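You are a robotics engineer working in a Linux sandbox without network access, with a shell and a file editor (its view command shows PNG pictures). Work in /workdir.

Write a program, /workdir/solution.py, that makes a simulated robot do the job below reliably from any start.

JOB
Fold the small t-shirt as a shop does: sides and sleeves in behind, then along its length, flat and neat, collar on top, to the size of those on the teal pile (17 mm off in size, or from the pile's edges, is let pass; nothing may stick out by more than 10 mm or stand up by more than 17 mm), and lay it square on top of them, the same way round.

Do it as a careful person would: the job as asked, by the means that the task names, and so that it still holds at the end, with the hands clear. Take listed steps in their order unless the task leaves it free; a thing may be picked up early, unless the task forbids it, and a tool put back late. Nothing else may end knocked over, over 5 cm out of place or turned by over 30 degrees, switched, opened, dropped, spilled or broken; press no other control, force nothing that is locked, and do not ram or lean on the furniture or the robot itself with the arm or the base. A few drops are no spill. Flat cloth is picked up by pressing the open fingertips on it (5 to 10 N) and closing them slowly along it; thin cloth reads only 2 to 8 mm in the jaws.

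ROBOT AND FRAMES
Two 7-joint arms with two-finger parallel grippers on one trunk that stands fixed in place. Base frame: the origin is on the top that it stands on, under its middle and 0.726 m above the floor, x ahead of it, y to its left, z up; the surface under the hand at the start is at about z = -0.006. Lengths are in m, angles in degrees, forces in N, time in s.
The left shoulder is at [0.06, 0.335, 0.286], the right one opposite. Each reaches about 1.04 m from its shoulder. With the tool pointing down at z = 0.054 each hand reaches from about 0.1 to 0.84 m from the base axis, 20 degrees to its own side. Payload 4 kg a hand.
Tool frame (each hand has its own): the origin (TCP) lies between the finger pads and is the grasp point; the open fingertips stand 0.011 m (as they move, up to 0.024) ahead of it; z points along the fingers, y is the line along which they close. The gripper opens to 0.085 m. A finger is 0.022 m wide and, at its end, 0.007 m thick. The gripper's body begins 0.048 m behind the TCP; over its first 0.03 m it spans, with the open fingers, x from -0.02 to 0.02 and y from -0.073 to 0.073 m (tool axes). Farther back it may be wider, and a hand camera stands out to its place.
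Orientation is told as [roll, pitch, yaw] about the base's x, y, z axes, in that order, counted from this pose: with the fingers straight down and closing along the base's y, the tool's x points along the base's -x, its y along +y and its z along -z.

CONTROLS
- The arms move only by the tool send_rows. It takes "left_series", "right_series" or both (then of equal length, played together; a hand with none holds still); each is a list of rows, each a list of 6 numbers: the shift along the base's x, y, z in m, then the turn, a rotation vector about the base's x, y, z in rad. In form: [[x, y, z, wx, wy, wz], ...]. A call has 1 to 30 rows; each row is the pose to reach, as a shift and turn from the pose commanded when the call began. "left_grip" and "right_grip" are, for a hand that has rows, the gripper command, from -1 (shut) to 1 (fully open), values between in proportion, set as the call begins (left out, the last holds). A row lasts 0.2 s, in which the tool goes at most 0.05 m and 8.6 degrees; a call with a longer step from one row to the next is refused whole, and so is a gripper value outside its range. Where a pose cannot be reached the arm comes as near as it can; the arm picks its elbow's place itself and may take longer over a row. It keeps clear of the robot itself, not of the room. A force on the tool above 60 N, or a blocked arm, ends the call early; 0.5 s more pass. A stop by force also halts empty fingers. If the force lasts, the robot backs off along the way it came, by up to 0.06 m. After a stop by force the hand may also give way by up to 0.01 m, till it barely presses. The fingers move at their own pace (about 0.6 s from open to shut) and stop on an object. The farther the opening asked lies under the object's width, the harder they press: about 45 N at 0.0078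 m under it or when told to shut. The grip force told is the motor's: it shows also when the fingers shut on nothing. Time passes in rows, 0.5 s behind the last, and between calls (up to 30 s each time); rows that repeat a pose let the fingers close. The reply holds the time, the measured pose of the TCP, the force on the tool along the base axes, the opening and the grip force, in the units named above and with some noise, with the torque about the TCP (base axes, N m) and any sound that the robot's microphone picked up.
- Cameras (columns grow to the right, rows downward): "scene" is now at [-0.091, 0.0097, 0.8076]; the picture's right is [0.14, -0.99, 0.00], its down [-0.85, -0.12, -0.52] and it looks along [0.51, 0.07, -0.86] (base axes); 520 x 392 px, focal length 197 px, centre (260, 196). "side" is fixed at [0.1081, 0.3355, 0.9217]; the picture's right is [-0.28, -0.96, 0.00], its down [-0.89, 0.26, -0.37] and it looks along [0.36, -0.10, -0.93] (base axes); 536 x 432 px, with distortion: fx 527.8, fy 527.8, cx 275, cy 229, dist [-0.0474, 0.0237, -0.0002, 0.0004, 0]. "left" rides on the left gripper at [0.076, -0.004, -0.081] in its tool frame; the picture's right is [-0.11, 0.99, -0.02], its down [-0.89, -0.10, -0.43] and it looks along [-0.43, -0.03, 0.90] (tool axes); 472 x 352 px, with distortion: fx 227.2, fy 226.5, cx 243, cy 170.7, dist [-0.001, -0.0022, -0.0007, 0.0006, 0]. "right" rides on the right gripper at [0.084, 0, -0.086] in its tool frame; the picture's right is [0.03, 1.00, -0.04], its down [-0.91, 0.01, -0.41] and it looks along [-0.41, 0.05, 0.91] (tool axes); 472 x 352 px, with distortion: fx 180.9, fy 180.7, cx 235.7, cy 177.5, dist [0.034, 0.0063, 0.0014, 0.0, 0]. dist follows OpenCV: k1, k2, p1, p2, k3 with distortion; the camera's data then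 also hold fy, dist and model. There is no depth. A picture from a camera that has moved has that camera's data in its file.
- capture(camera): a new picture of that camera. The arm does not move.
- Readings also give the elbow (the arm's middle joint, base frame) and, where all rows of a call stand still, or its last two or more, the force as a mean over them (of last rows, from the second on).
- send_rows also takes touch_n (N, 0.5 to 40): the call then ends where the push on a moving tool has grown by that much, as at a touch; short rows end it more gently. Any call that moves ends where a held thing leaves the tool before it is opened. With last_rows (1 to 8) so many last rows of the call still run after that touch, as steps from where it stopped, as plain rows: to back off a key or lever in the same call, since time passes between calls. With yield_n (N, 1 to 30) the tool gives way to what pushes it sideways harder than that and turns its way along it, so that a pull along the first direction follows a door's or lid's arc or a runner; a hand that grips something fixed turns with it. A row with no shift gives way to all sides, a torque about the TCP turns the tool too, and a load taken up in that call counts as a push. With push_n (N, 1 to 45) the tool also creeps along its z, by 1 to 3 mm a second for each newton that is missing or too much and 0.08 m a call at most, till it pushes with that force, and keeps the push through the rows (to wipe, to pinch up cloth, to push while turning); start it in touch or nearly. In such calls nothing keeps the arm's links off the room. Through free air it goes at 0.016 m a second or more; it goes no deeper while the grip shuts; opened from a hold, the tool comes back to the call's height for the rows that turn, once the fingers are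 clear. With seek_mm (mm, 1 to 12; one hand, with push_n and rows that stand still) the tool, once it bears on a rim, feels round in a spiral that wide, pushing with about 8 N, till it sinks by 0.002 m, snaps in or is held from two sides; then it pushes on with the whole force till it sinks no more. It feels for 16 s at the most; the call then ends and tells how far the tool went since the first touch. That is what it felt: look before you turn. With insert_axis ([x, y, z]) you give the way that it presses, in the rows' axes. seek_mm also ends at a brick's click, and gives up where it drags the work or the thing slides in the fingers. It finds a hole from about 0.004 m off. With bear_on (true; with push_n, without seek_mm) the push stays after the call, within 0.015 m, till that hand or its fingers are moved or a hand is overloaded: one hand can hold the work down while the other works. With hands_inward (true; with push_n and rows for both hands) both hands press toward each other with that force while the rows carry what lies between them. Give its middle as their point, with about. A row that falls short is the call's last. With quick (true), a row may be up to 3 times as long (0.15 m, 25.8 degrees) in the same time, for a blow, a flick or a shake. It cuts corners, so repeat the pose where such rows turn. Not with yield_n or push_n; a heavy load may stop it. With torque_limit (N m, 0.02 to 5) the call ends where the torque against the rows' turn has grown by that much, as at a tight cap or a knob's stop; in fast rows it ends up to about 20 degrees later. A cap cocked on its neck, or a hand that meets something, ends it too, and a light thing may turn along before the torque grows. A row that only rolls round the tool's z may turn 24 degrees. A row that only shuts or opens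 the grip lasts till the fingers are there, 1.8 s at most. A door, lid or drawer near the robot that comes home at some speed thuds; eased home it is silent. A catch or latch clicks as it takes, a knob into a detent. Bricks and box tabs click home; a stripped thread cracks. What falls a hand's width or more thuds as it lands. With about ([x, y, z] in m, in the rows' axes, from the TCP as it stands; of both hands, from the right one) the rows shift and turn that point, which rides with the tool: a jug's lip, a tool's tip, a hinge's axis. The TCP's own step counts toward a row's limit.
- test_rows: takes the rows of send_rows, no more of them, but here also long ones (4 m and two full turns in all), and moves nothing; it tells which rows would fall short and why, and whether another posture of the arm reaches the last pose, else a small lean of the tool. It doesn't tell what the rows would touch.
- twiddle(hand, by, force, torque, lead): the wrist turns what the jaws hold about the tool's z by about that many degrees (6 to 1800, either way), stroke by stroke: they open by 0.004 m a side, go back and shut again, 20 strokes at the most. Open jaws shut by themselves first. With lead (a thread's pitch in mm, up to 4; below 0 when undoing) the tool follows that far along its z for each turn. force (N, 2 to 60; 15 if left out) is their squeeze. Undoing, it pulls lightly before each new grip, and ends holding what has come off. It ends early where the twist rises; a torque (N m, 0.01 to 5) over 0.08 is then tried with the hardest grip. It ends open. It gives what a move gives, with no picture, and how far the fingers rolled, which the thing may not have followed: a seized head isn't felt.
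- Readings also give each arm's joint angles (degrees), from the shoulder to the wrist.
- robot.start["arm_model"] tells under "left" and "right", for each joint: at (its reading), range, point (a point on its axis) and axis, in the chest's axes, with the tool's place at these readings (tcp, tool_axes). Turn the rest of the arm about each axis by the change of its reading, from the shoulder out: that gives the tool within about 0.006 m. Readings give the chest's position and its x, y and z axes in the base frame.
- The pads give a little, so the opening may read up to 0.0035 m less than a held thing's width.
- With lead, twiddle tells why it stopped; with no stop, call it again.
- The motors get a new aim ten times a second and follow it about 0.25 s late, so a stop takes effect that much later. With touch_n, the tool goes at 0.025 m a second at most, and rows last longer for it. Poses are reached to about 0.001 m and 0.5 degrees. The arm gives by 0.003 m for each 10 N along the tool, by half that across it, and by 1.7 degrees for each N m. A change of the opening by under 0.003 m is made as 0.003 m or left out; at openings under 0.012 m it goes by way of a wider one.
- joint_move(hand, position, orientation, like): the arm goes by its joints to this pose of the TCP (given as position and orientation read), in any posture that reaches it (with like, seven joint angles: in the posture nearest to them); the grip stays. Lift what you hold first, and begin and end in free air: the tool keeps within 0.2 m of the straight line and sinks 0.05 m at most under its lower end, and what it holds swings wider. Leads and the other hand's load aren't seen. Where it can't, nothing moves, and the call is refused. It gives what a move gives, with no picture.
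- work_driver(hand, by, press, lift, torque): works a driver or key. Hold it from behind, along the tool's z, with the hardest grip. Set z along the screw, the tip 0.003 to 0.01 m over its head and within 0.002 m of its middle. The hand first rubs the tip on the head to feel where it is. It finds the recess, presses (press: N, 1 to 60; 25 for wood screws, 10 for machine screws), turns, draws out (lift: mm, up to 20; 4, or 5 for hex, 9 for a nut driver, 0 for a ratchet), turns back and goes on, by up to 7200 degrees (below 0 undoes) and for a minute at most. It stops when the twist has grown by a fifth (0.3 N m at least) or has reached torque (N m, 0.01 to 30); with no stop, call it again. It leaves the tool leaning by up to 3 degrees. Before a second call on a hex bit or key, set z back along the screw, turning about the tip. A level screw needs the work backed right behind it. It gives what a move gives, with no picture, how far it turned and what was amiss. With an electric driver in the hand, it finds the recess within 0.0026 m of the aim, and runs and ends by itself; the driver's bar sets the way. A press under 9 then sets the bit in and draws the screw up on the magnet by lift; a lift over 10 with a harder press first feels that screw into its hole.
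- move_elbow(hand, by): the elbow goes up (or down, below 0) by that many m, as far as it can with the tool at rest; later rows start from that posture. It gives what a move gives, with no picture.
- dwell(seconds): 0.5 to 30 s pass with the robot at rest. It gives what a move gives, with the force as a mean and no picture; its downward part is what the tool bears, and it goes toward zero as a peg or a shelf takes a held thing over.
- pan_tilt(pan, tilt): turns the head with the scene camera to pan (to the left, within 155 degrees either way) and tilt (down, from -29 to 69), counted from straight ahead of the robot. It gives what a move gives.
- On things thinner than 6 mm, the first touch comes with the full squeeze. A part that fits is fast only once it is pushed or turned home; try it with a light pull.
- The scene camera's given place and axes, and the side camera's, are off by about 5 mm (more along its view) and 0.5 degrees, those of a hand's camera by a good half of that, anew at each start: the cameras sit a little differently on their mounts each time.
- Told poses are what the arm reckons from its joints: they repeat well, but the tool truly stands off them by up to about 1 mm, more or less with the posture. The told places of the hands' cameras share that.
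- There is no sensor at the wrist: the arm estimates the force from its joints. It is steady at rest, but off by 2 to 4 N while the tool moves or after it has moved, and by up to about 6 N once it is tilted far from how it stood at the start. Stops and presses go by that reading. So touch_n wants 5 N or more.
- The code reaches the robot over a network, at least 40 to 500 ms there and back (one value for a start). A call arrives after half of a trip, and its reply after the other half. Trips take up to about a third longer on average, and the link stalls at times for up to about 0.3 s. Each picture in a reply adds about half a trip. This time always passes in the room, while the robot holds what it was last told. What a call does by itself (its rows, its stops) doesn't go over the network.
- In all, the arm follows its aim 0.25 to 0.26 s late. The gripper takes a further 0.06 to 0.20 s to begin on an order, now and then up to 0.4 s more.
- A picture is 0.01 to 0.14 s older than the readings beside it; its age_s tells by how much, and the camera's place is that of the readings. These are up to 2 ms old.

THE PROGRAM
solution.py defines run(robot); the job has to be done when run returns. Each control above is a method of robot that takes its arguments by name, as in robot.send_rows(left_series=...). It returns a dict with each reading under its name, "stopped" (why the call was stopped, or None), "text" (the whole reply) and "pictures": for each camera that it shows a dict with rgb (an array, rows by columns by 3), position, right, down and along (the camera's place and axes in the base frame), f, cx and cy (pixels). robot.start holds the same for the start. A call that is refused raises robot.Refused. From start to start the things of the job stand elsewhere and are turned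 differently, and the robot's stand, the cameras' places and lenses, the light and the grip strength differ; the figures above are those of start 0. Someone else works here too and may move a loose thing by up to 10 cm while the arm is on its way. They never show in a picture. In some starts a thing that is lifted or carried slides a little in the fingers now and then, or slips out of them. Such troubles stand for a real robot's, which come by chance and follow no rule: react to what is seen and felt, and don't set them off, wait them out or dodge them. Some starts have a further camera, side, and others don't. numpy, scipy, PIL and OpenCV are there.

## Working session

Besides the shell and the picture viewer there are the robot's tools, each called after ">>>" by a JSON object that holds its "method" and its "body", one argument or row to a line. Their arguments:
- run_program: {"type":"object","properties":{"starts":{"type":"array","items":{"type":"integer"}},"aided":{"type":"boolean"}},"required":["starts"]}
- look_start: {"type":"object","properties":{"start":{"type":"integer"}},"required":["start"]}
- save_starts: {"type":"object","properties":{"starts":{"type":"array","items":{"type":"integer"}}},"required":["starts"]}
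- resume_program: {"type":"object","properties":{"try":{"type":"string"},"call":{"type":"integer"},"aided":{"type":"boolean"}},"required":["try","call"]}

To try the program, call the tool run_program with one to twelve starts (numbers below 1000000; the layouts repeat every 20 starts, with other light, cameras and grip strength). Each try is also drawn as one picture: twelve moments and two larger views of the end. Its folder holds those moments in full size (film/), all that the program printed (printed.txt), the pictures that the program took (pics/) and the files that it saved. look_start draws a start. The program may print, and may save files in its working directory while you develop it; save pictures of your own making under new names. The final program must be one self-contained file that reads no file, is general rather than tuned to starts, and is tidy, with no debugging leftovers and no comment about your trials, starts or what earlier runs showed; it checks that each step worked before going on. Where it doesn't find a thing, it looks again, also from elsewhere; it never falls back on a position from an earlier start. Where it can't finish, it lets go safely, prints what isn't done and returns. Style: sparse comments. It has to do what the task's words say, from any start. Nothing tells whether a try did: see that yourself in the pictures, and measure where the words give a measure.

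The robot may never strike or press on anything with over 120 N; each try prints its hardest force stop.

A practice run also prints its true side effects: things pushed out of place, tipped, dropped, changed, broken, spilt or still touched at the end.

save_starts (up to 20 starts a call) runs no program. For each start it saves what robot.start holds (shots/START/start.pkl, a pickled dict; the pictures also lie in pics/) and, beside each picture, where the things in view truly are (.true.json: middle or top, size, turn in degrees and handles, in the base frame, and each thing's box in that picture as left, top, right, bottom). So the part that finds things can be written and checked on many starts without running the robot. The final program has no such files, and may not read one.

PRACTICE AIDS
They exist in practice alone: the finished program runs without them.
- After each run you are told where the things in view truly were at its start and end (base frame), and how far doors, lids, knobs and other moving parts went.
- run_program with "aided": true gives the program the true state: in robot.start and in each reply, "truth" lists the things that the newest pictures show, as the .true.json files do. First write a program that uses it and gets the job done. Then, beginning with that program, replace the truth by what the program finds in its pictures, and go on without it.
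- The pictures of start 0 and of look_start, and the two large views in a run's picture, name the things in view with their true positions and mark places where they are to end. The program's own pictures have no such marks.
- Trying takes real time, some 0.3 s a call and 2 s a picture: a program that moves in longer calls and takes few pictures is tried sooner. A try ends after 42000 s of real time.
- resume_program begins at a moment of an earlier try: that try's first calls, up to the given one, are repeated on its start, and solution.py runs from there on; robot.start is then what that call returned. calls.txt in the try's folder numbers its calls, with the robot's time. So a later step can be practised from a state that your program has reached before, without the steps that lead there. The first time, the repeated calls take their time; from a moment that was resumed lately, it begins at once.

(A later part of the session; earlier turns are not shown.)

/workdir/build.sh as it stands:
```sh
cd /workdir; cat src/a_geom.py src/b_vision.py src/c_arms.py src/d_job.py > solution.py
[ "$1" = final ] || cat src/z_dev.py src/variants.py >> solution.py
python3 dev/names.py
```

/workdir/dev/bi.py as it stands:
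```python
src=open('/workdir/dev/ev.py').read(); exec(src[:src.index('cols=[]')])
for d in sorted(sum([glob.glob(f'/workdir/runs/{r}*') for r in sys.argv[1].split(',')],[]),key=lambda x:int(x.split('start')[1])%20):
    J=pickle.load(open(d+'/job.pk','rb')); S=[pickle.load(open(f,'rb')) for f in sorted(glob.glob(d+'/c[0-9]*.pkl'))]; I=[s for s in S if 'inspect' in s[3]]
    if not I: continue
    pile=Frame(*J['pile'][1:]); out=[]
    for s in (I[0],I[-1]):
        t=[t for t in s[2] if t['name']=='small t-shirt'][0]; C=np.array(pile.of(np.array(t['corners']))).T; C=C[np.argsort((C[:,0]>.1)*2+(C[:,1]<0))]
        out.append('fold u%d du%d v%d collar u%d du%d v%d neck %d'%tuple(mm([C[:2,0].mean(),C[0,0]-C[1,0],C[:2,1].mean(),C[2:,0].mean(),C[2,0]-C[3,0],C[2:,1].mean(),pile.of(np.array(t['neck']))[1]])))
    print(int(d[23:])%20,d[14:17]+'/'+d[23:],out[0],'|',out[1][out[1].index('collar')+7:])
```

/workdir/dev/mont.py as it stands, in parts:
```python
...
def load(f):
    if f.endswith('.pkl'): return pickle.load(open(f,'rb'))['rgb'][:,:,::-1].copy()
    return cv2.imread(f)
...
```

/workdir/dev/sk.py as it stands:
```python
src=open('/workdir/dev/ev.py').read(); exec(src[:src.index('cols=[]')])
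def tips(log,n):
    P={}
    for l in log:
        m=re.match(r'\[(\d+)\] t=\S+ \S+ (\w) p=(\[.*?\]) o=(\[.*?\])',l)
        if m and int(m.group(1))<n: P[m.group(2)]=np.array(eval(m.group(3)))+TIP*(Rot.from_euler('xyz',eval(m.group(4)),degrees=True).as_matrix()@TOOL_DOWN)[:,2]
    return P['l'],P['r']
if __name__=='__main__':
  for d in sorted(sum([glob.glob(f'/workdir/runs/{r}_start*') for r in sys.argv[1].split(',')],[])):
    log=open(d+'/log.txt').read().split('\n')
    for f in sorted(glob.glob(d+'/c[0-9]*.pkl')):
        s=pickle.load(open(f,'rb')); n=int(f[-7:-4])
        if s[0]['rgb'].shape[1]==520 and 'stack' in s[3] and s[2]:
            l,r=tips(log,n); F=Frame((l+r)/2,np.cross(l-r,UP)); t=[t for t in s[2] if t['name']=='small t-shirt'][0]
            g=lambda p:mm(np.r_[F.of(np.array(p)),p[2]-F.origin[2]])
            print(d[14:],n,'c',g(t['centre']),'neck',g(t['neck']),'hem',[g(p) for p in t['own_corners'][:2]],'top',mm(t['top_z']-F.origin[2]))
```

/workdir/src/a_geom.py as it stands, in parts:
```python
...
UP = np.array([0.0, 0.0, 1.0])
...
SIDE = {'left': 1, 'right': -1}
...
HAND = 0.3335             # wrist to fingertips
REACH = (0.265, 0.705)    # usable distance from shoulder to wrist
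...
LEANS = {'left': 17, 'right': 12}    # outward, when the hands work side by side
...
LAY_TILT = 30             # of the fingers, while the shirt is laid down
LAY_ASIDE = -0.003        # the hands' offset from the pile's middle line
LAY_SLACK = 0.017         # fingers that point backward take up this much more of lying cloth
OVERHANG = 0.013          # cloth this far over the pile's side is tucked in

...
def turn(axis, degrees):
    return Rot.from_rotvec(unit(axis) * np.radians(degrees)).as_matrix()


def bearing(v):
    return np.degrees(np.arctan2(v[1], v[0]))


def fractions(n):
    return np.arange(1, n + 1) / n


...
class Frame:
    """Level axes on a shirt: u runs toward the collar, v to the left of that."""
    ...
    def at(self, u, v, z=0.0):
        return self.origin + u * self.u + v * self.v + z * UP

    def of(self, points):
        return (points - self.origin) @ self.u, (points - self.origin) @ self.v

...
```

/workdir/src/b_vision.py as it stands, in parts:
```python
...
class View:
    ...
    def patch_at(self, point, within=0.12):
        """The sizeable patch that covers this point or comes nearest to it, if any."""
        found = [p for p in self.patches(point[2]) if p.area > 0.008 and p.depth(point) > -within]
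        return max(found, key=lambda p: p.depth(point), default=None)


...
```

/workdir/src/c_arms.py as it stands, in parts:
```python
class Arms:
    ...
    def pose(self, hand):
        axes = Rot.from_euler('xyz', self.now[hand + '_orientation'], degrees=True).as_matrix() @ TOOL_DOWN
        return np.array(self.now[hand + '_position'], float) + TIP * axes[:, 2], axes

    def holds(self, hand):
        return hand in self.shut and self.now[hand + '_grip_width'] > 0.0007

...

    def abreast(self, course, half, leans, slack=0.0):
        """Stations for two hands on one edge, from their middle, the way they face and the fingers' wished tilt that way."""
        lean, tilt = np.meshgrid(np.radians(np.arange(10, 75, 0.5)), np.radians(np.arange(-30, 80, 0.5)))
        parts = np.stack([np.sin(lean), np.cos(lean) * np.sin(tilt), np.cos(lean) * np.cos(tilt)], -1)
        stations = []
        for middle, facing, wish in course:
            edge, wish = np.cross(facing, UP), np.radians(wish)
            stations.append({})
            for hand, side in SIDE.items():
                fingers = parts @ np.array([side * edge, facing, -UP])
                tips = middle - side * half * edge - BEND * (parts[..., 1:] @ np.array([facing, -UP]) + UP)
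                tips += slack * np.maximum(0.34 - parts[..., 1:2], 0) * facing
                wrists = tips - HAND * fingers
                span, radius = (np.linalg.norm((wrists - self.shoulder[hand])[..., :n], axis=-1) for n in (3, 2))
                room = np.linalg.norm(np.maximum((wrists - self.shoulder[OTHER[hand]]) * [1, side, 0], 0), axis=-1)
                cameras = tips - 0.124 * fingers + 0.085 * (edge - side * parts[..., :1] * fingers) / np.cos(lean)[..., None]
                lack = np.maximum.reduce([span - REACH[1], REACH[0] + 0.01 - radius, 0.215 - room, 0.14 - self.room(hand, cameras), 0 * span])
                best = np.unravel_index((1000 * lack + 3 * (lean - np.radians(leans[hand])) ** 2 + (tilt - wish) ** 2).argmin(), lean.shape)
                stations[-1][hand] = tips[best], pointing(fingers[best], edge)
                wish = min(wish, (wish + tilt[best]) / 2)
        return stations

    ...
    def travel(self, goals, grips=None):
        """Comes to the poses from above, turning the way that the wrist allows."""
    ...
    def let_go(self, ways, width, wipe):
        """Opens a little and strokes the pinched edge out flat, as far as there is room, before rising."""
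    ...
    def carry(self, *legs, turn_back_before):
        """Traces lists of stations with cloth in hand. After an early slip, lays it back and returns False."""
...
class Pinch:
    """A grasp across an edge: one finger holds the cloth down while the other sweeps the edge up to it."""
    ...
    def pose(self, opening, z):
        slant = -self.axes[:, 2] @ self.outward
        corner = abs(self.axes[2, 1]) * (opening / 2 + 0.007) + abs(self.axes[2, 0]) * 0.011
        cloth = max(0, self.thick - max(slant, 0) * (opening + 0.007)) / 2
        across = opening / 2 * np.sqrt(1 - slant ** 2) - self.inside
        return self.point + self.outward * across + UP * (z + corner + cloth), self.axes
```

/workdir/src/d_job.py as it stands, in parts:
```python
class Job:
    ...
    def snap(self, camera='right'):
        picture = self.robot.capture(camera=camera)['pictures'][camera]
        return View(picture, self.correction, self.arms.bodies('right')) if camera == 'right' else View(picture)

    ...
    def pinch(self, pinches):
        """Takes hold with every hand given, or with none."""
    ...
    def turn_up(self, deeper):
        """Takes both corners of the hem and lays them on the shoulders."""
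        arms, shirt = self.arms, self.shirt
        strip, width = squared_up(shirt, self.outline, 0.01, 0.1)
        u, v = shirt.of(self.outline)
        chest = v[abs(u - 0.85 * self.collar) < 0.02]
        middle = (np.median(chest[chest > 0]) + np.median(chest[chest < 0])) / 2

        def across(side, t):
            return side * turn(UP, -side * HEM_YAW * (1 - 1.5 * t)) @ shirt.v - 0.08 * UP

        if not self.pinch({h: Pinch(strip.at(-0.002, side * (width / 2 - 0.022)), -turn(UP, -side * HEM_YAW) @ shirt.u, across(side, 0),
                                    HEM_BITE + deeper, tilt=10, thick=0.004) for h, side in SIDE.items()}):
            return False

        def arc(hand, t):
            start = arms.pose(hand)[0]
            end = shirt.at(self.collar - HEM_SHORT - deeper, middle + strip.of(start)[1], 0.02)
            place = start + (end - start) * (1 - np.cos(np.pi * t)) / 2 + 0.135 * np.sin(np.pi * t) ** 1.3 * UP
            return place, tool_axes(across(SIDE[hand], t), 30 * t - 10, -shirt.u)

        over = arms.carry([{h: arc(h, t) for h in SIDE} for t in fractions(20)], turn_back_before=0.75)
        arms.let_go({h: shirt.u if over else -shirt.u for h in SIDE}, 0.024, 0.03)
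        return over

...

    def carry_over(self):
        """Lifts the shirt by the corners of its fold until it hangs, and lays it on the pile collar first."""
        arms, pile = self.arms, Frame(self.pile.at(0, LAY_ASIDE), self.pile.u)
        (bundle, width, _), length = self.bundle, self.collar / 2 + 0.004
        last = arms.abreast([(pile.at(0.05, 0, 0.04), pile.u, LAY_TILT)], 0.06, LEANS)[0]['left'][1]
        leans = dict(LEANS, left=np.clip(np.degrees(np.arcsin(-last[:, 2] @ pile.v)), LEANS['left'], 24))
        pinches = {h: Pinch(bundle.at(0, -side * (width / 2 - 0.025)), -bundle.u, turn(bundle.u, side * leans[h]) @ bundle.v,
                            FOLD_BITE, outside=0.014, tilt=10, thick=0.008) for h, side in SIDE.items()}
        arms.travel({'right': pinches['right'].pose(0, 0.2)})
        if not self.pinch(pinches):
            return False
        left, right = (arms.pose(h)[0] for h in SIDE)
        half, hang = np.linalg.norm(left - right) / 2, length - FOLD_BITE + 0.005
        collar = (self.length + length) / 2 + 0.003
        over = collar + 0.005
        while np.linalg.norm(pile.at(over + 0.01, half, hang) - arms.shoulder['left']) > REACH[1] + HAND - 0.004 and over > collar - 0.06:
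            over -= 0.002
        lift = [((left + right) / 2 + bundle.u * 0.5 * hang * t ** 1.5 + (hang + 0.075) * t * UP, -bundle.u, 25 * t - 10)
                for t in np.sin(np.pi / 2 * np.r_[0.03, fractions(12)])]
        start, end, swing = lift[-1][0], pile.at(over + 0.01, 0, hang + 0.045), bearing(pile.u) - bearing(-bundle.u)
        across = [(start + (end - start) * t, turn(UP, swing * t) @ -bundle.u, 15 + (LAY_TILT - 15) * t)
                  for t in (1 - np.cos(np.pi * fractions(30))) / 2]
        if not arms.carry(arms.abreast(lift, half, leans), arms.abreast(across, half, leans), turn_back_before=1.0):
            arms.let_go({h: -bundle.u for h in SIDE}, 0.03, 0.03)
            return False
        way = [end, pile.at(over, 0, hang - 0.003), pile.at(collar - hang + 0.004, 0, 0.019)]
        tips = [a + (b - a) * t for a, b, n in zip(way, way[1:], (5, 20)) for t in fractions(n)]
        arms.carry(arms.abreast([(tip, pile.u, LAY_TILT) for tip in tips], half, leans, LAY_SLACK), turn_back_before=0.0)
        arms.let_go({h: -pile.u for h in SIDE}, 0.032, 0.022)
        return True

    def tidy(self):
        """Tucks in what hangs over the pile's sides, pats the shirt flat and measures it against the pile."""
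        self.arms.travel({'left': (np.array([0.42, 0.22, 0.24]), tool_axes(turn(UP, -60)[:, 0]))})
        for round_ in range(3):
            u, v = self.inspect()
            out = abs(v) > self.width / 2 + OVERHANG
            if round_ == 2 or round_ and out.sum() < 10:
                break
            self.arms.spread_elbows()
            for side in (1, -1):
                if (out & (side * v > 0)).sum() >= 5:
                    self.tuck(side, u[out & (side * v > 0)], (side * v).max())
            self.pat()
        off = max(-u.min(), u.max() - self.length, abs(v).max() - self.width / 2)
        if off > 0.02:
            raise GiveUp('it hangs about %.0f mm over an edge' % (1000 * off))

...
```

>>> {"method": "run_program", "body": {
  "starts": [45,65,43,30,31,56,58,66],
  "aided": true
}}

```text
start 45: the program ran to its end; ended at 249 s after 112 calls; force stops 0; side effects: none; picture: runs/026_start45/film.png
truly, at the start (base frame, m): small t-shirt middle [0.424, 0.062, 0.004], its own corners (two of the hem, then the upper outer ends) [[0.203, -0.119, 0.003], [0.183, 0.214, 0.004], [0.523, 0.321, 0.004], [0.554, -0.183, 0.004]], the middle of its top edge [0.626, 0.074, 0.003], 100% lying open; easter banner middle [0.461, 0.403, 0.07], turned -87.0 degrees; dark red mat middle [0.42, 0.036, -0.001], turned -94.0 degrees; banner block middle [0.46, 0.431, 0.009], turned -87.0 degrees; folded t-shirt middle [0.391, -0.432, 0.027]; plaster lamb middle [0.292, 0.433, 0.037], turned 169.0 degrees; folded t-shirt middle [0.397, -0.427, 0.007]
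truly, at the end (base frame, m): small t-shirt middle [0.391, -0.433, 0.04], its own corners (two of the hem, then the upper outer ends) [[0.365, -0.326, 0.038], [0.433, -0.337, 0.039], [0.358, -0.386, 0.04], [0.437, -0.391, 0.045]], the middle of its top edge [0.412, -0.323, 0.038], 27% lying open; folded t-shirt middle [0.39, -0.436, 0.022]; folded t-shirt middle [0.397, -0.428, 0.006]; easter banner middle [0.461, 0.403, 0.07], turned -87.0 degrees; dark red mat middle [0.42, 0.036, -0.001], turned -94.0 degrees; banner block middle [0.46, 0.431, 0.009], turned -87.0 degrees; plaster lamb middle [0.292, 0.433, 0.037], turned 169.0 degrees; checked napkin middle [0.615, 0.5, 0.009], its own corners [[0.526, 0.623, -0.002], [0.517, 0.407, -0.002], [0.699, 0.366, -0.002], [0.704, 0.601, -0.002]], 48% lying open

start 65: the program ran to its end; ended at 263 s after 113 calls; force stops 0; side effects: none; picture: runs/026_start65/film.png
truly, at the start (base frame, m): small t-shirt middle [0.424, 0.062, 0.004], its own corners (two of the hem, then the upper outer ends) [[0.203, -0.119, 0.003], [0.183, 0.214, 0.004], [0.523, 0.321, 0.004], [0.554, -0.183, 0.004]], the middle of its top edge [0.626, 0.074, 0.003], 100% lying open; easter banner middle [0.461, 0.403, 0.07], turned -87.0 degrees; dark red mat middle [0.42, 0.036, -0.001], turned -94.0 degrees; folded t-shirt middle [0.391, -0.432, 0.027]; folded t-shirt middle [0.397, -0.427, 0.007]; banner block middle [0.46, 0.431, 0.009], turned -87.0 degrees; plaster lamb middle [0.292, 0.433, 0.037], turned 169.0 degrees; checked napkin middle [0.615, 0.5, 0.009], its own corners [[0.526, 0.623, -0.002], [0.517, 0.407, -0.002], [0.699, 0.366, -0.002], [0.704, 0.601, -0.002]], 48% lying open
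truly, at the end (base frame, m): small t-shirt middle [0.382, -0.44, 0.043], its own corners (two of the hem, then the upper outer ends) [[0.348, -0.336, 0.041], [0.419, -0.352, 0.041], [0.332, -0.391, 0.042], [0.427, -0.38, 0.048]], the middle of its top edge [0.383, -0.326, 0.039], 27% lying open; folded t-shirt middle [0.391, -0.435, 0.023]; folded t-shirt middle [0.397, -0.427, 0.006]; easter banner middle [0.461, 0.403, 0.07], turned -87.0 degrees; dark red mat middle [0.42, 0.036, -0.001], turned -94.0 degrees; banner block middle [0.46, 0.431, 0.009], turned -87.0 degrees; plaster lamb middle [0.292, 0.433, 0.037], turned 169.0 degrees; checked napkin middle [0.615, 0.5, 0.009], its own corners [[0.526, 0.623, -0.002], [0.517, 0.407, -0.002], [0.699, 0.366, -0.002], [0.704, 0.601, -0.002]], 48% lying open

start 43: the program ran to its end; ended at 255 s after 114 calls; force stops 0; side effects: none; picture: runs/026_start43/film.png
truly, at the start (base frame, m): small t-shirt middle [0.478, -0.011, -0.002], its own corners (two of the hem, then the upper outer ends) [[0.267, -0.204, -0.003], [0.228, 0.126, -0.002], [0.561, 0.253, -0.001], [0.621, -0.248, -0.001]], the middle of its top edge [0.678, 0.013, -0.007], 100% lying open; easter banner middle [0.479, 0.365, 0.065], turned -94.0 degrees; banner block middle [0.481, 0.392, 0.004], turned -94.0 degrees; plaster lamb middle [0.316, 0.375, 0.032], turned -180.0 degrees; dark red mat middle [0.394, 0.004, -0.006], turned -87.0 degrees; folded t-shirt middle [0.478, -0.464, 0.021]; folded t-shirt middle [0.486, -0.466, 0.001]; checked napkin middle [0.626, 0.483, 0.003], its own corners [[0.526, 0.597, -0.008], [0.537, 0.382, -0.008], [0.721, 0.357, -0.008], [0.706, 0.592, -0.008]], 48% lying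 open
truly, at the end (base frame, m): small t-shirt middle [0.484, -0.476, 0.038], its own corners (two of the hem, then the upper outer ends) [[0.555, -0.401, 0.034], [0.59, -0.462, 0.034], [0.521, -0.419, 0.039], [0.549, -0.508, 0.045]], the middle of its top edge [0.587, -0.432, 0.034], 27% lying open; folded t-shirt middle [0.481, -0.469, 0.018]; folded t-shirt middle [0.487, -0.467, 0.001]; easter banner middle [0.479, 0.365, 0.065], turned -94.0 degrees; plaster lamb middle [0.316, 0.375, 0.032], turned -180.0 degrees; banner block middle [0.481, 0.392, 0.004], turned -94.0 degrees; dark red mat middle [0.394, 0.004, -0.006], turned -87.0 degrees; checked napkin middle [0.626, 0.483, 0.003], its own corners [[0.526, 0.597, -0.008], [0.537, 0.382, -0.008], [0.721, 0.357, -0.008], [0.706, 0.592, -0.008]], 48% lying open; square basket middle [0.376, 0.578, 0.007], turned -91.0 degrees

start 30: the program ran to its end; ended at 218 s after 105 calls; force stops 0; side effects: none; picture: runs/026_start30/film.png
truly, at the start (base frame, m): small t-shirt middle [0.472, -0.092, 0.003], its own corners (two of the hem, then the upper outer ends) [[0.288, -0.31, 0.002], [0.206, 0.012, 0.003], [0.52, 0.181, 0.003], [0.645, -0.308, 0.003]], the middle of its top edge [0.668, -0.042, 0.002], 100% lying open; folded t-shirt middle [0.476, -0.547, 0.026]; folded t-shirt middle [0.479, -0.555, 0.006]; easter banner middle [0.424, 0.296, 0.07], turned -83.0 degrees; dark red mat middle [0.405, -0.069, -0.001], turned -85.0 degrees; banner block middle [0.42, 0.323, 0.009], turned -83.0 degrees; plaster lamb middle [0.306, 0.314, 0.037], turned -173.0 degrees
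truly, at the end (base frame, m): small t-shirt middle [0.474, -0.54, 0.045], its own corners (two of the hem, then the upper outer ends) [[0.564, -0.558, 0.049], [0.539, -0.618, 0.041], [0.536, -0.519, 0.042], [0.508, -0.606, 0.048]], the middle of its top edge [0.574, -0.594, 0.039], 28% lying open; folded t-shirt middle [0.475, -0.546, 0.023]; easter banner middle [0.424, 0.296, 0.07], turned -83.0 degrees; folded t-shirt middle [0.479, -0.555, 0.006]; banner block middle [0.42, 0.323, 0.009], turned -83.0 degrees; plaster lamb middle [0.306, 0.314, 0.037], turned -173.0 degrees; checked napkin middle [0.595, 0.432, 0.008], its own corners [[0.486, 0.538, -0.003], [0.515, 0.324, -0.003], [0.7, 0.314, -0.003], [0.666, 0.547, -0.003]], 48% lying open; dark red mat middle [0.405, -0.069, -0.001], turned -85.0 degrees; square basket middle [0.35, 0.512, 0.012], turned -80.0 degrees

start 31: the program ran to its end; ended at 210 s after 101 calls; force stops 0; side effects: none; picture: runs/026_start31/film.png
truly, at the start (base frame, m): small t-shirt middle [0.466, 0.079, 0.0], its own corners (two of the hem, then the upper outer ends) [[0.226, -0.075, 0.0], [0.243, 0.257, 0.0], [0.594, 0.325, 0.001], [0.567, -0.179, 0.001]], the middle of its top edge [0.668, 0.068, 0.0], 100% lying open; easter banner middle [0.532, 0.454, 0.067], turned -49.0 degrees; banner block middle [0.514, 0.475, 0.006], turned -49.0 degrees; plaster lamb middle [0.372, 0.486, 0.034], turned 169.0 degrees; dark red mat middle [0.431, 0.1, -0.004], turned -98.0 degrees; folded t-shirt middle [0.429, -0.338, 0.024]; checked napkin middle [0.691, 0.552, 0.005], its own corners [[0.609, 0.68, -0.006], [0.589, 0.465, -0.006], [0.768, 0.414, -0.006], [0.786, 0.649, -0.006]], 48% lying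 open; folded t-shirt middle [0.435, -0.344, 0.004]; square basket middle [0.431, 0.679, 0.009], turned -80.0 degrees
truly, at the end (base frame, m): small t-shirt middle [0.426, -0.339, 0.041], its own corners (two of the hem, then the upper outer ends) [[0.532, -0.304, 0.037], [0.533, -0.368, 0.038], [0.468, -0.284, 0.039], [0.469, -0.398, 0.045]], the middle of its top edge [0.536, -0.34, 0.036], 27% lying open; folded t-shirt middle [0.428, -0.338, 0.021]; folded t-shirt middle [0.435, -0.344, 0.003]; dark red mat middle [0.431, 0.1, -0.004], turned -98.0 degrees; easter banner middle [0.532, 0.454, 0.067], turned -49.0 degrees; plaster lamb middle [0.372, 0.486, 0.034], turned 169.0 degrees; banner block middle [0.514, 0.475, 0.006], turned -49.0 degrees

start 56: the program ran to its end; ended at 214 s after 101 calls; force stops 0; side effects: none; picture: runs/026_start56/film.png
truly, at the start (base frame, m): small t-shirt middle [0.47, -0.027, -0.002], its own corners (two of the hem, then the upper outer ends) [[0.265, -0.226, -0.003], [0.216, 0.103, -0.002], [0.545, 0.24, -0.002], [0.621, -0.259, -0.002]], the middle of its top edge [0.67, 0.003, -0.003], 100% lying open; easter banner middle [0.432, 0.375, 0.065], turned -88.0 degrees; dark red mat middle [0.419, 0.007, -0.006], turned -86.0 degrees; banner block middle [0.431, 0.402, 0.004], turned -88.0 degrees; plaster lamb middle [0.31, 0.392, 0.032], turned -163.0 degrees; folded t-shirt middle [0.498, -0.445, 0.021]; folded t-shirt middle [0.496, -0.453, 0.001]; checked napkin middle [0.604, 0.492, 0.003], its own corners [[0.503, 0.605, -0.008], [0.517, 0.389, -0.008], [0.701, 0.367, -0.008], [0.683, 0.601, -0.008]], 48% lying open
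truly, at the end (base frame, m): small t-shirt middle [0.5, -0.445, 0.038], its own corners (two of the hem, then the upper outer ends) [[0.574, -0.528, 0.035], [0.519, -0.548, 0.035], [0.564, -0.457, 0.035], [0.485, -0.509, 0.047]], the middle of its top edge [0.556, -0.537, 0.036], 27% lying open; folded t-shirt middle [0.497, -0.442, 0.018]; folded t-shirt middle [0.496, -0.452, 0.001]; easter banner middle [0.432, 0.375, 0.065], turned -88.0 degrees; banner block middle [0.431, 0.402, 0.004], turned -88.0 degrees; plaster lamb middle [0.31, 0.392, 0.032], turned -163.0 degrees; dark red mat middle [0.419, 0.007, -0.006], turned -86.0 degrees; checked napkin middle [0.604, 0.492, 0.003], its own corners [[0.503, 0.605, -0.008], [0.517, 0.389, -0.008], [0.701, 0.367, -0.008], [0.683, 0.601, -0.008]], 48% lying open; square basket middle [0.362, 0.571, 0.007], turned -87.0 degrees

start 58: the program ran to its end; ended at 245 s after 109 calls; force stops 0; side effects: none; picture: runs/026_start58/film.png
truly, at the start (base frame, m): small t-shirt middle [0.421, -0.018, 0.005], its own corners (two of the hem, then the upper outer ends) [[0.187, -0.182, 0.005], [0.191, 0.151, 0.005], [0.539, 0.232, 0.006], [0.527, -0.27, 0.004]], the middle of its top edge [0.624, -0.021, 0.004], 100% lying open; easter banner middle [0.475, 0.368, 0.072], turned -96.0 degrees; dark red mat middle [0.361, 0.016, 0.001], turned -97.0 degrees; banner block middle [0.477, 0.395, 0.011], turned -96.0 degrees; plaster lamb middle [0.325, 0.412, 0.039], turned 178.0 degrees; folded t-shirt middle [0.284, -0.466, 0.029]; folded t-shirt middle [0.291, -0.471, 0.009]
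truly, at the end (base frame, m): small t-shirt middle [0.275, -0.466, 0.046], its own corners (two of the hem, then the upper outer ends) [[0.375, -0.43, 0.043], [0.374, -0.482, 0.044], [0.315, -0.413, 0.044], [0.319, -0.516, 0.049]], the middle of its top edge [0.385, -0.458, 0.041], 27% lying open; folded t-shirt middle [0.282, -0.466, 0.026]; folded t-shirt middle [0.29, -0.471, 0.008]; easter banner middle [0.475, 0.368, 0.072], turned -96.0 degrees; banner block middle [0.477, 0.395, 0.011], turned -96.0 degrees; plaster lamb middle [0.325, 0.412, 0.039], turned 178.0 degrees; dark red mat middle [0.361, 0.016, 0.001], turned -97.0 degrees; checked napkin middle [0.64, 0.453, 0.01], its own corners [[0.559, 0.581, 0.0], [0.537, 0.366, 0.0], [0.715, 0.314, 0.0], [0.736, 0.548, 0.0]], 48% lying open; square basket middle [0.389, 0.578, 0.014], turned -91.0 degrees

start 66: the program ran to its end; ended at 260 s after 114 calls; force stops 0; side effects: none; picture: runs/026_start66/film.png
truly, at the start (base frame, m): small t-shirt middle [0.434, -0.099, -0.001], its own corners (two of the hem, then the upper outer ends) [[0.208, -0.273, -0.002], [0.196, 0.059, -0.001], [0.539, 0.157, -0.001], [0.557, -0.347, -0.001]], the middle of its top edge [0.636, -0.092, -0.002], 100% lying open; easter banner middle [0.476, 0.307, 0.066], turned -91.0 degrees; dark red mat middle [0.412, -0.078, -0.005], turned -93.0 degrees; folded t-shirt middle [0.315, -0.518, 0.022]; banner block middle [0.477, 0.335, 0.005], turned -91.0 degrees; folded t-shirt middle [0.321, -0.524, 0.002]; plaster lamb middle [0.309, 0.318, 0.033], turned -167.0 degrees; checked napkin middle [0.629, 0.393, 0.004], its own corners [[0.542, 0.517, -0.007], [0.531, 0.301, -0.007],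 [0.712, 0.258, -0.007], [0.72, 0.493, -0.007]], 48% lying open
truly, at the end (base frame, m): small t-shirt middle [0.312, -0.521, 0.037], its own corners (two of the hem, then the upper outer ends) [[0.417, -0.504, 0.036], [0.421, -0.571, 0.035], [0.361, -0.477, 0.036], [0.348, -0.581, 0.041]], the middle of its top edge [0.42, -0.521, 0.037], 26% lying open; folded t-shirt middle [0.313, -0.517, 0.018]; folded t-shirt middle [0.32, -0.524, 0.001]; easter banner middle [0.476, 0.307, 0.066], turned -91.0 degrees; banner block middle [0.477, 0.335, 0.005], turned -91.0 degrees; plaster lamb middle [0.309, 0.318, 0.033], turned -167.0 degrees; checked napkin middle [0.629, 0.393, 0.004], its own corners [[0.542, 0.517, -0.007], [0.531, 0.301, -0.007], [0.712, 0.258, -0.007], [0.72, 0.493, -0.007]], 48% lying open; dark red mat middle [0.412, -0.078, -0.005], turned -93.0 degrees; square basket middle [0.387, 0.508, 0.008], turned -80.0 degrees
```

```bash
cd /workdir && python3 dev/ev.py 026; python3 dev/sk.py 026 | cut -c1-120 | sed -n '2~2p'; python3 dev/bi.py 026;  python3 dev/sv.py 026 | sed 's/ .*|/ |/' | cut -c1-42
```

```text
== 30 {} T 217 pinches 5
   pile [179, 218, 29] bundle [175, 220] tops [28, 40] over f/c/l/r [6, 13, 13, 9] duck [89, 6] H50/98 [30, 36]
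   true c [102, 6] corners [[12, 90], [5, -71], [207, 101], [199, -97]] neck [216, 1] hem [[191, 29], [195, -36]] top/mean [33, 15] pile c [[106, 1]]
== 31 {} T 209 pinches 5
   pile [179, 218, 28] bundle [176, 217] tops [27, 37] over f/c/l/r [2, 14, 2, 8] duck [89, 0] H50/98 [29, 36]
   true c [106, -1] corners [[10, 78], [7, -83], [203, 93], [211, -92]] neck [216, -1] hem [[211, 35], [213, -29]] top/mean [32, 15] pile c [[108, 0]]
== 43 {} T 255 pinches 5
   pile [179, 219, 29] bundle [176, 217] tops [24, 32] over f/c/l/r [0, 16, -13, 18] duck [97, -9] H50/98 [27, 34]
   true c [108, -13] corners [[14, 71], [2, -80], [221, 63], [210, -97]] neck [220, -27] hem [[208, 15], [207, -55]] top/mean [29, 13] pile c [[109, -6]]
== 45 {} T 248 pinches 5
   pile [181, 220, 22] bundle [181, 208] tops [28, 40] over f/c/l/r [-1, 15, 1, 12] duck [98, -1] H50/98 [26, 37]
   true c [111, 0] corners [[21, 90], [7, -76], [218, 88], [207, -101]] neck [222, -12] hem [[216, 35], [210, -34]] top/mean [35, 16] pile c [[108, 1]]
== 56 {} T 214 pinches 5
   pile [179, 218, 28] bundle [175, 214] tops [28, 34] over f/c/l/r [-3, 12, 9, 4] duck [89, 5] H50/98 [26, 32]
   true c [108, 0] corners [[10, 82], [8, -77], [207, 97], [205, -93]] neck [216, 6] hem [[216, 26], [208, -32]] top/mean [31, 14] pile c [[104, -1]]
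== 58 {} T 244 pinches 5
   pile [179, 218, 30] bundle [178, 210] tops [29, 38] over f/c/l/r [4, 6, 8, 8] duck [88, 1] H50/98 [27, 33]
   true c [100, 1] corners [[8, 83], [-1, -74], [199, 93], [199, -98]] neck [211, 2] hem [[202, 30], [198, -21]] top/mean [31, 13] pile c [[107, 1]]
== 65 {} T 262 pinches 5
   pile [178, 217, 28] bundle [177, 215] tops [29, 40] over f/c/l/r [8, 13, 22, -5] duck [92, 11] H50/98 [24, 30]
   true c [102, 8] corners [[4, 79], [4, -77], [194, 115], [208, -84]] neck [215, 16] hem [[203, 50], [192, -22]] top/mean [29, 13] pile c [[107, -1]]
== 66 {} T 259 pinches 5
   pile [179, 218, 26] bundle [174, 222] tops [23, 35] over f/c/l/r [-2, 11, 2, 13] duck [85, 6] H50/98 [25, 32]
   true c [105, -2] corners [[6, 80], [4, -80], [204, 95], [201, -97]] neck [213, 3] hem [[209, 20], [216, -47]] top/mean [32, 14] pile c [[106, 2]]
026_start30 88 c [10, 4, -81] neck [36, 5, -186] hem [[15, 23, -195], [2, -36, -188]] top 21
026_start31 84 c [4, 0, -81] neck [26, 0, -188] hem [[-4, 31, -195], [3, -29, -195]] top 21
026_start43 85 c [3, -6, -82] neck [19, -12, -189] hem [[-4, 21, -191], [-4, -46, -195]] top 22
026_start45 84 c [-3, 3, -78] neck [13, -3, -188] hem [[-5, 37, -185], [-10, -29, -188]] top 25
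026_start56 85 c [9, 3, -80] neck [27, 6, -184] hem [[12, 23, -198], [10, -32, -185]] top 22
026_start58 91 c [0, 3, -75] neck [22, 5, -184] hem [[-3, 22, -184], [-2, -16, -183]] top 25
026_start65 85 c [-5, 6, -80] neck [0, 11, -190] hem [[-22, 35, -190], [-13, -20, -188]] top 22
026_start66 86 c [4, 0, -80] neck [21, 5, -185] hem [[0, 17, -190], [4, -37, -197]] top 20
3 026/43 fold u13 du8 v-2 collar u211 du21 v-22 neck -23 | u215 du11 v-17 neck -27
5 026/45 fold u18 du19 v6 collar u212 du9 v-7 neck -12 | u213 du11 v-7 neck -12
5 026/65 fold u16 du7 v1 collar u203 du-17 v18 neck 20 | u201 du-14 v15 neck 16
6 026/66 fold u11 du9 v1 collar u203 du3 v-3 neck 0 | u202 du3 v-1 neck 3
10 026/30 fold u12 du8 v8 collar u207 du2 v4 neck -1 | u203 du8 v2 neck 1
11 026/31 fold u12 du3 v-3 collar u211 du-2 v-2 neck -1 | u207 du-8 v1 neck -1
16 026/56 fold u11 du3 v2 collar u205 du4 v1 neck 5 | u206 du2 v2 neck 6
18 026/58 fold u8 du11 v4 collar u203 du-2 v-1 neck 0 | u199 du1 v-2 neck 2
02630 | R [71, 83, 94] L [76, 84, 90] top2
02631 | R [73, 81, 88] L [77, 86, 95] top2
02643 | R [73, 82, 88] L [81, 89, 94] top2
02645 | R [82, 88, 97] L [81, 87, 89] top2
02656 | R [79, 83, 91] L [72, 84, 91] top2
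02658 | R [76, 84, 90] L [79, 88, 94] top2
02665 | R [73, 83, 93] L [75, 85, 93] top2
02666 | R [74, 83, 88] L [81, 87, 94] top2
```

View /workdir/a.png

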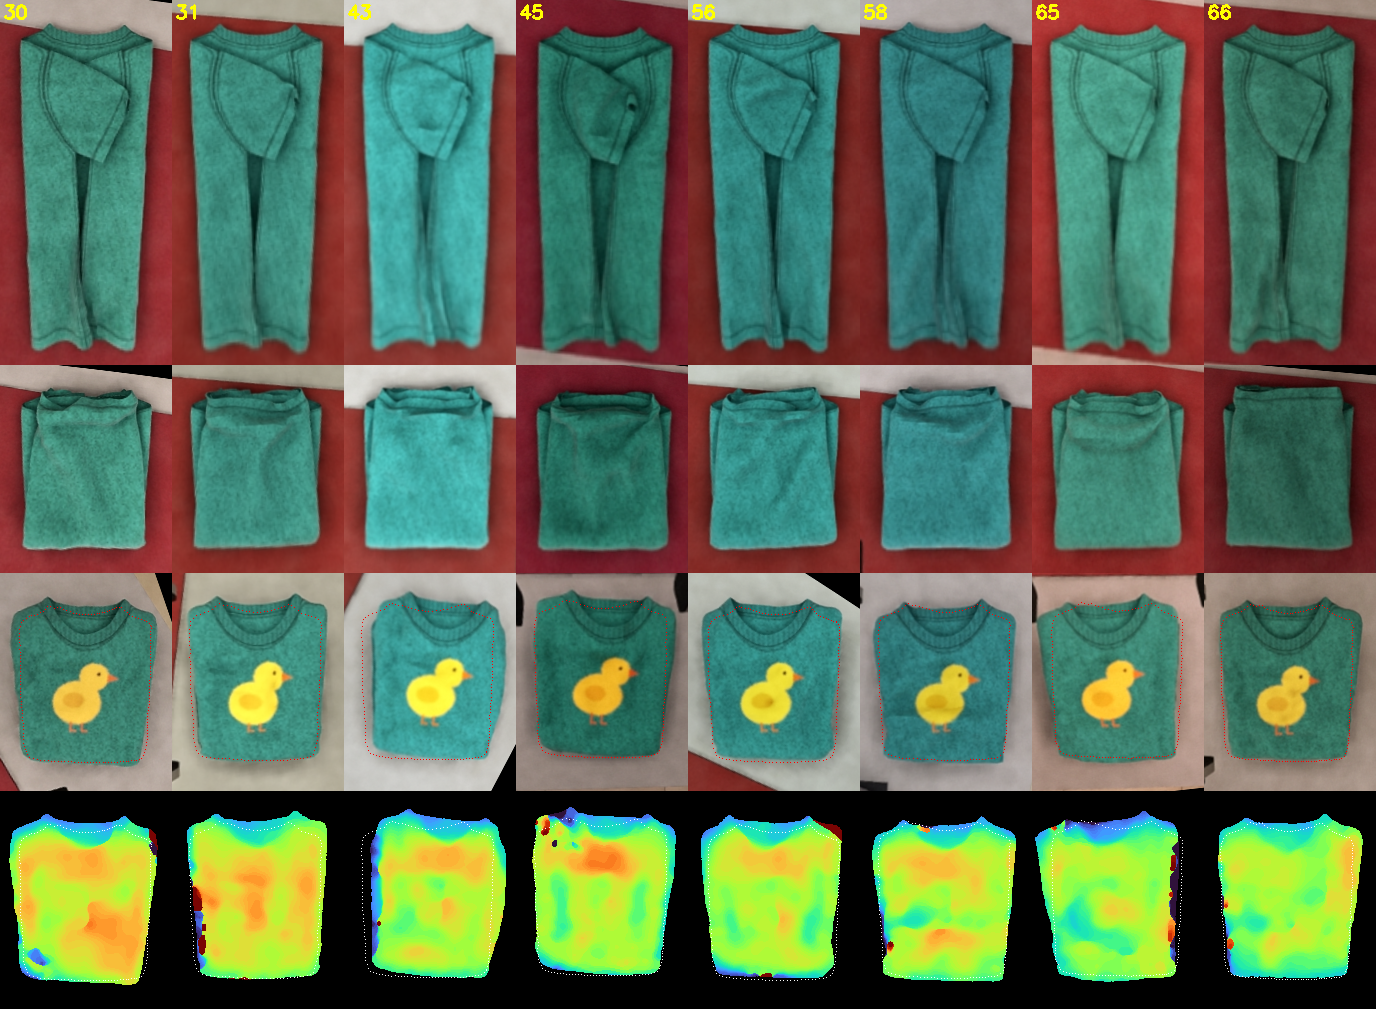

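```bash
cd /workdir && cat > dev/rg.py <<'E'
src=open('/workdir/dev/sk.py').read(); exec(src[:src.index("if __name__")])
X=[]
for d in sorted(sum([glob.glob(f'/workdir/runs/{r}_start*') for r in sys.argv[1].split(',')],[])):
    log=open(d+'/log.txt').read().split('\n'); J=pickle.load(open(d+'/job.pk','rb')); row=[]; fin=None
    for f in sorted(glob.glob(d+'/c[0-9]*.pkl')):
        s=pickle.load(open(f,'rb')); n=int(f[-7:-4]); t=[t for t in s[2] or [] if t['name']=='small t-shirt']
        if s[0]['rgb'].shape[1]==520 and 'stack' in s[3] and t:
            l,r=tips(log,n); F=Frame((l+r)/2,np.cross(l-r,UP)); row+=[F.of(np.array(t[0][k]))[1] for k in('centre','neck')]
        if 'inspect' in s[3] and fin is None:
            pile=Frame(*J['pile'][1:]); C=np.array(pile.of(np.array(t[0]['corners']))).T; fin=[C[C[:,0]>.1,1].mean()+(.003 if d[14:17]>='026' else 0),pile.of(np.array(t[0]['neck']))[1]+(.003 if d[14:17]>='026' else 0)]
    if fin and len(row)==4: X.append([int(d[23:])%20/1e3]+row+fin)
X=np.array(X)*1e3; np.set_printoptions(precision=2)
for name,y in(('shoulders',X[:,5]),('neck',X[:,6])):
  print(name,len(y),y.mean().round(1),y.std().round(1))
  for cols in([1],[2],[1,2],[3],[4],[3,4]):
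    A=np.c_[X[:,cols],np.ones(len(X))]; c=np.linalg.lstsq(A,y,rcond=None)[0]; print('  ',cols,c,(y-A@c).std().round(1))
A=np.c_[X[:,[1,2]],np.ones(len(X))]; y=X[:,5]; r=y-A@np.linalg.lstsq(A,y,rcond=None)[0]
print({int(k):np.round(r[X[:,0].round()==k]).astype(int).tolist() for k in np.unique(X[:,0].round())})
E
python3 dev/rg.py 019,020,021,022,025,026
```

```text
shoulders 44 2.3 9.4
   [1] [3.08 0.47] 7.6
   [2] [0.62 1.  ] 8.0
   [1, 2] [2.2  0.3  0.36] 7.4
   [3] [ 2.91 -0.15] 6.8
   [4] [0.64 0.82] 7.7
   [3, 4] [ 2.32  0.26 -0.25] 6.6
neck 44 5.4 13.6
   [1] [4.9  2.47] 10.5
   [2] [1.45 2.33] 7.2
   [1, 2] [1.11 1.28 2.  ] 7.0
   [3] [4.01 2.01] 10.3
   [4] [1.44 2.05] 6.7
   [3, 4] [1.19 1.24 1.5 ] 6.4
{0: [-7, 0], 1: [14, -4, 2], 2: [1, -2], 3: [-8, -9], 4: [4, 2], 5: [13, 13, -2, 7, 11, 14, -4, 7], 6: [2, -6], 7: [-4, -2, 5], 8: [-3, -9, 2], 9: [-4], 10: [5, 3], 11: [-4, 1], 12: [5], 13: [-10, 8], 14: [-7], 15: [-21, 7], 16: [-8, -1], 18: [6, -5], 19: [-3, -8]}
```

```bash
cd /workdir && cat > dev/sub.py <<'E'
def sub(p,*pairs):
    s=open(p).read()
    for a,b in pairs:
        assert a in s,a
        s=s.replace(a,b)
    open(p,'w').write(s)
E
python3 - <<'E'
exec(open('dev/sub.py').read())
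sub('src/a_geom.py',("LAY_SLACK = 0.017         # fingers that point backward take up this much more of lying cloth\n","ASTRAY = 0.008            # shoulders this far off that line are laid anew\n"))
sub('src/c_arms.py',("leans, slack=0.0):","leans):"),("                tips += slack * np.maximum(0.34 - parts[..., 1:2], 0) * facing\n",""))
s=open('src/d_job.py').read()
a=s.index('    def carry_over(self):'); b=s.index('    def tidy(self):')
s=s[:a]+'''    def carry_over(self):
        """Lifts the shirt by the corners of its fold until it hangs, and takes it to the pile."""
        arms, pile = self.arms, self.pile
        bundle, width, _ = self.bundle
        last = arms.abreast([(pile.at(0.05, 0, 0.04), pile.u, LAY_TILT)], 0.06, LEANS)[0]['left'][1]
        leans = dict(LEANS, left=np.clip(np.degrees(np.arcsin(-last[:, 2] @ pile.v)), LEANS['left'], 24))
        pinches = {h: Pinch(bundle.at(0, -side * (width / 2 - 0.025)), -bundle.u, turn(bundle.u, side * leans[h]) @ bundle.v,
                            FOLD_BITE, outside=0.014, tilt=10, thick=0.008) for h, side in SIDE.items()}
        arms.travel({'right': pinches['right'].pose(0, 0.2)})
        if not self.pinch(pinches):
            return False
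        left, right = (arms.pose(h)[0] for h in SIDE)
        half, hang = np.linalg.norm(left - right) / 2, self.collar / 2 - FOLD_BITE + 0.009
        lift = [((left + right) / 2 + bundle.u * 0.5 * hang * t ** 1.5 + (hang + 0.075) * t * UP, -bundle.u, 25 * t - 10)
                for t in np.sin(np.pi / 2 * np.r_[0.03, fractions(12)])]
        start, end, swing = lift[-1][0], self.descent(half, hang, 0)[0][0], bearing(pile.u) - bearing(-bundle.u)
        across = [(start + (end - start) * t, turn(UP, swing * t) @ -bundle.u, 15 + (LAY_TILT - 15) * t)
                  for t in (1 - np.cos(np.pi * fractions(30))) / 2]
        if not arms.carry(arms.abreast(lift, half, leans), arms.abreast(across, half, leans), turn_back_before=1.0):
            arms.let_go({h: -bundle.u for h in SIDE}, 0.03, 0.03)
            return False
        self.lay(half, hang, leans)
        return True

    def descent(self, half, hang, aside):
        """The course that lays the hanging shirt on the pile collar first, with the collar moved aside."""
        line = Frame(self.pile.at((self.length - hang + FOLD_BITE) / 2 + 0.004, LAY_ASIDE), self.pile.u + aside / hang * self.pile.v)
        over = hang + 0.001
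        while np.linalg.norm(line.at(over + 0.01, half, hang) - self.arms.shoulder['left']) > REACH[1] + HAND - 0.004 and over > hang - 0.064:
            over -= 0.002
        above, touching, lying = line.at(over + 0.01, 0, hang + 0.045), line.at(over, 0, hang - 0.003), line.at(0, 0, 0.019)
        return [(tip, line.u, LAY_TILT) for tip in (*np.linspace(above, touching, 5, endpoint=False), *np.linspace(touching, lying, 21))]

    def lay(self, half, hang, leans):
        """Lays most of the shirt down, does it over if the shoulders land off the middle, then lays the rest."""
        arms, aside = self.arms, 0.0
        for attempt in range(3):
            stations = arms.abreast(self.descent(half, hang, aside), half, leans)
            most, rest = stations[:-LAST], stations[-LAST:]
            arms.carry(most, turn_back_before=0.0)
            astray = self.astray() if attempt < 2 and all(arms.holds(h) for h in SIDE) else 0
            if abs(astray) < ASTRAY or not arms.carry(most[::-1], turn_back_before=1.0):
                break
            aside -= astray
        arms.carry(rest, turn_back_before=0.0)
        arms.let_go({h: -self.pile.u for h in SIDE}, 0.032, 0.022)

    def astray(self):
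        """How far to the left the shoulders lie, by the overhang that each hand sees on its side."""
        chest, overhangs = self.pile.at(0.7 * self.length, 0, 0.01), []
        for hand, side in SIDE.items():
            patch = self.snap(hand).patch_at(chest)
            if patch is None:
                return 0
            u, v = self.pile.of(patch.edge)
            overhangs.append((side * v[u > 0.6 * self.length] - self.width / 2).max(initial=0))
        return np.clip(0.65 * (overhangs[0] - overhangs[1]), -0.025, 0.025)

'''+s[b:]
open('src/d_job.py','w').write(s)
sub('src/a_geom.py',("OVERHANG =","LAST = 5\nOVERHANG ="))
E
for s in 43 65 45; do grep -E "carry_over/carry" runs/026_start$s/log.txt | grep SNAP | cut -c1-60; done
cat > src/variants.py <<'E'
def exp2(job):
    arms, pile = job.arms, job.pile; arms.shut = set(SIDE); job.pile_as_seen = pile
    last = arms.abreast([(pile.at(0.05, 0, 0.04), pile.u, LAY_TILT)], 0.06, LEANS)[0]['left'][1]
    leans = dict(LEANS, left=np.clip(np.degrees(np.arcsin(-last[:, 2] @ pile.v)), LEANS['left'], 24))
    job.lay((arms.pose('left')[0] - arms.pose('right')[0]) @ pile.v / 2, job.collar / 2 - FOLD_BITE + 0.009, leans)
    job.tidy()
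VARIANTS = {s: {'FROM': '026_start%d' % s, 'DO': 'exp2(job)'} for s in (43, 45, 65)}
E
sh build.sh
```

```text
[83] SNAP scene stack/carry_over/carry/trace [0.423, 0.009, 
[85] SNAP scene stack/carry_over/carry/trace [0.595, -0.406,
[83] SNAP scene stack/carry_over/carry/trace [0.419, 0.109, 
[85] SNAP scene stack/carry_over/carry/trace [0.397, -0.308,
[82] SNAP scene stack/carry_over/carry/trace [0.439, 0.127, 
[84] SNAP scene stack/carry_over/carry/trace [0.402, -0.307,
undefined set() unused {'exp2', 'sys', '__getattr__'}
```

>>> {"method": "resume_program", "body": {
  "try": "026_start43",
  "call": 85,
  "aided": true
}}

```text
start 43: the program ran to its end; ended at 229 s after 26 calls; force stops 0; side effects: none; picture: runs/027_start43/film.png
truly, at the start (base frame, m): small t-shirt middle [0.478, -0.011, -0.002], its own corners (two of the hem, then the upper outer ends) [[0.267, -0.204, -0.003], [0.228, 0.126, -0.002], [0.561, 0.253, -0.001], [0.621, -0.248, -0.001]], the middle of its top edge [0.678, 0.013, -0.007], 100% lying open; easter banner middle [0.479, 0.365, 0.065], turned -94.0 degrees; banner block middle [0.481, 0.392, 0.004], turned -94.0 degrees; plaster lamb middle [0.316, 0.375, 0.032], turned -180.0 degrees; dark red mat middle [0.394, 0.004, -0.006], turned -87.0 degrees; folded t-shirt middle [0.478, -0.464, 0.021]; folded t-shirt middle [0.486, -0.466, 0.001]; checked napkin middle [0.626, 0.483, 0.003], its own corners [[0.526, 0.597, -0.008], [0.537, 0.382, -0.008], [0.721, 0.357, -0.008], [0.706, 0.592, -0.008]], 48% lying open
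truly, at the end (base frame, m): small t-shirt middle [0.477, -0.467, 0.039], its own corners (two of the hem, then the upper outer ends) [[0.534, -0.388, 0.033], [0.586, -0.452, 0.034], [0.51, -0.415, 0.048], [0.547, -0.482, 0.045]], the middle of its top edge [0.571, -0.413, 0.034], 27% lying open; folded t-shirt middle [0.477, -0.465, 0.019]; folded t-shirt middle [0.486, -0.466, 0.001]; easter banner middle [0.479, 0.365, 0.065], turned -94.0 degrees; plaster lamb middle [0.316, 0.375, 0.032], turned -180.0 degrees; banner block middle [0.481, 0.392, 0.004], turned -94.0 degrees; dark red mat middle [0.394, 0.004, -0.006], turned -87.0 degrees; checked napkin middle [0.626, 0.483, 0.003], its own corners [[0.526, 0.597, -0.008], [0.537, 0.382, -0.008], [0.721, 0.357, -0.008], [0.706, 0.592, -0.008]], 48% lying open; square basket middle [0.376, 0.578, 0.007], turned -91.0 degrees
```

>>> {"method": "resume_program", "body": {
  "try": "026_start65",
  "call": 85,
  "aided": true
}}

```text
start 65: the program ran to its end; ended at 279 s after 36 calls; force stops 0; side effects: none; picture: runs/028_start65/film.png
truly, at the start (base frame, m): small t-shirt middle [0.424, 0.062, 0.004], its own corners (two of the hem, then the upper outer ends) [[0.203, -0.119, 0.003], [0.183, 0.214, 0.004], [0.523, 0.321, 0.004], [0.554, -0.183, 0.004]], the middle of its top edge [0.626, 0.074, 0.003], 100% lying open; easter banner middle [0.461, 0.403, 0.07], turned -87.0 degrees; dark red mat middle [0.42, 0.036, -0.001], turned -94.0 degrees; folded t-shirt middle [0.391, -0.432, 0.027]; folded t-shirt middle [0.397, -0.427, 0.007]; banner block middle [0.46, 0.431, 0.009], turned -87.0 degrees; plaster lamb middle [0.292, 0.433, 0.037], turned 169.0 degrees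; checked napkin middle [0.615, 0.5, 0.009], its own corners [[0.526, 0.623, -0.002], [0.517, 0.407, -0.002], [0.699, 0.366, -0.002], [0.704, 0.601, -0.002]], 48% lying open
truly, at the end (base frame, m): small t-shirt middle [0.384, -0.443, 0.043], its own corners (two of the hem, then the upper outer ends) [[0.352, -0.335, 0.042], [0.422, -0.349, 0.042], [0.341, -0.389, 0.042], [0.427, -0.387, 0.048]], the middle of its top edge [0.383, -0.334, 0.04], 27% lying open; folded t-shirt middle [0.39, -0.435, 0.023]; folded t-shirt middle [0.397, -0.427, 0.006]; easter banner middle [0.461, 0.403, 0.07], turned -87.0 degrees; dark red mat middle [0.42, 0.036, -0.001], turned -94.0 degrees; banner block middle [0.46, 0.431, 0.009], turned -87.0 degrees; plaster lamb middle [0.292, 0.433, 0.037], turned 169.0 degrees; checked napkin middle [0.615, 0.5, 0.009], its own corners [[0.526, 0.623, -0.002], [0.517, 0.407, -0.002], [0.699, 0.366, -0.002], [0.704, 0.601, -0.002]], 48% lying open
```

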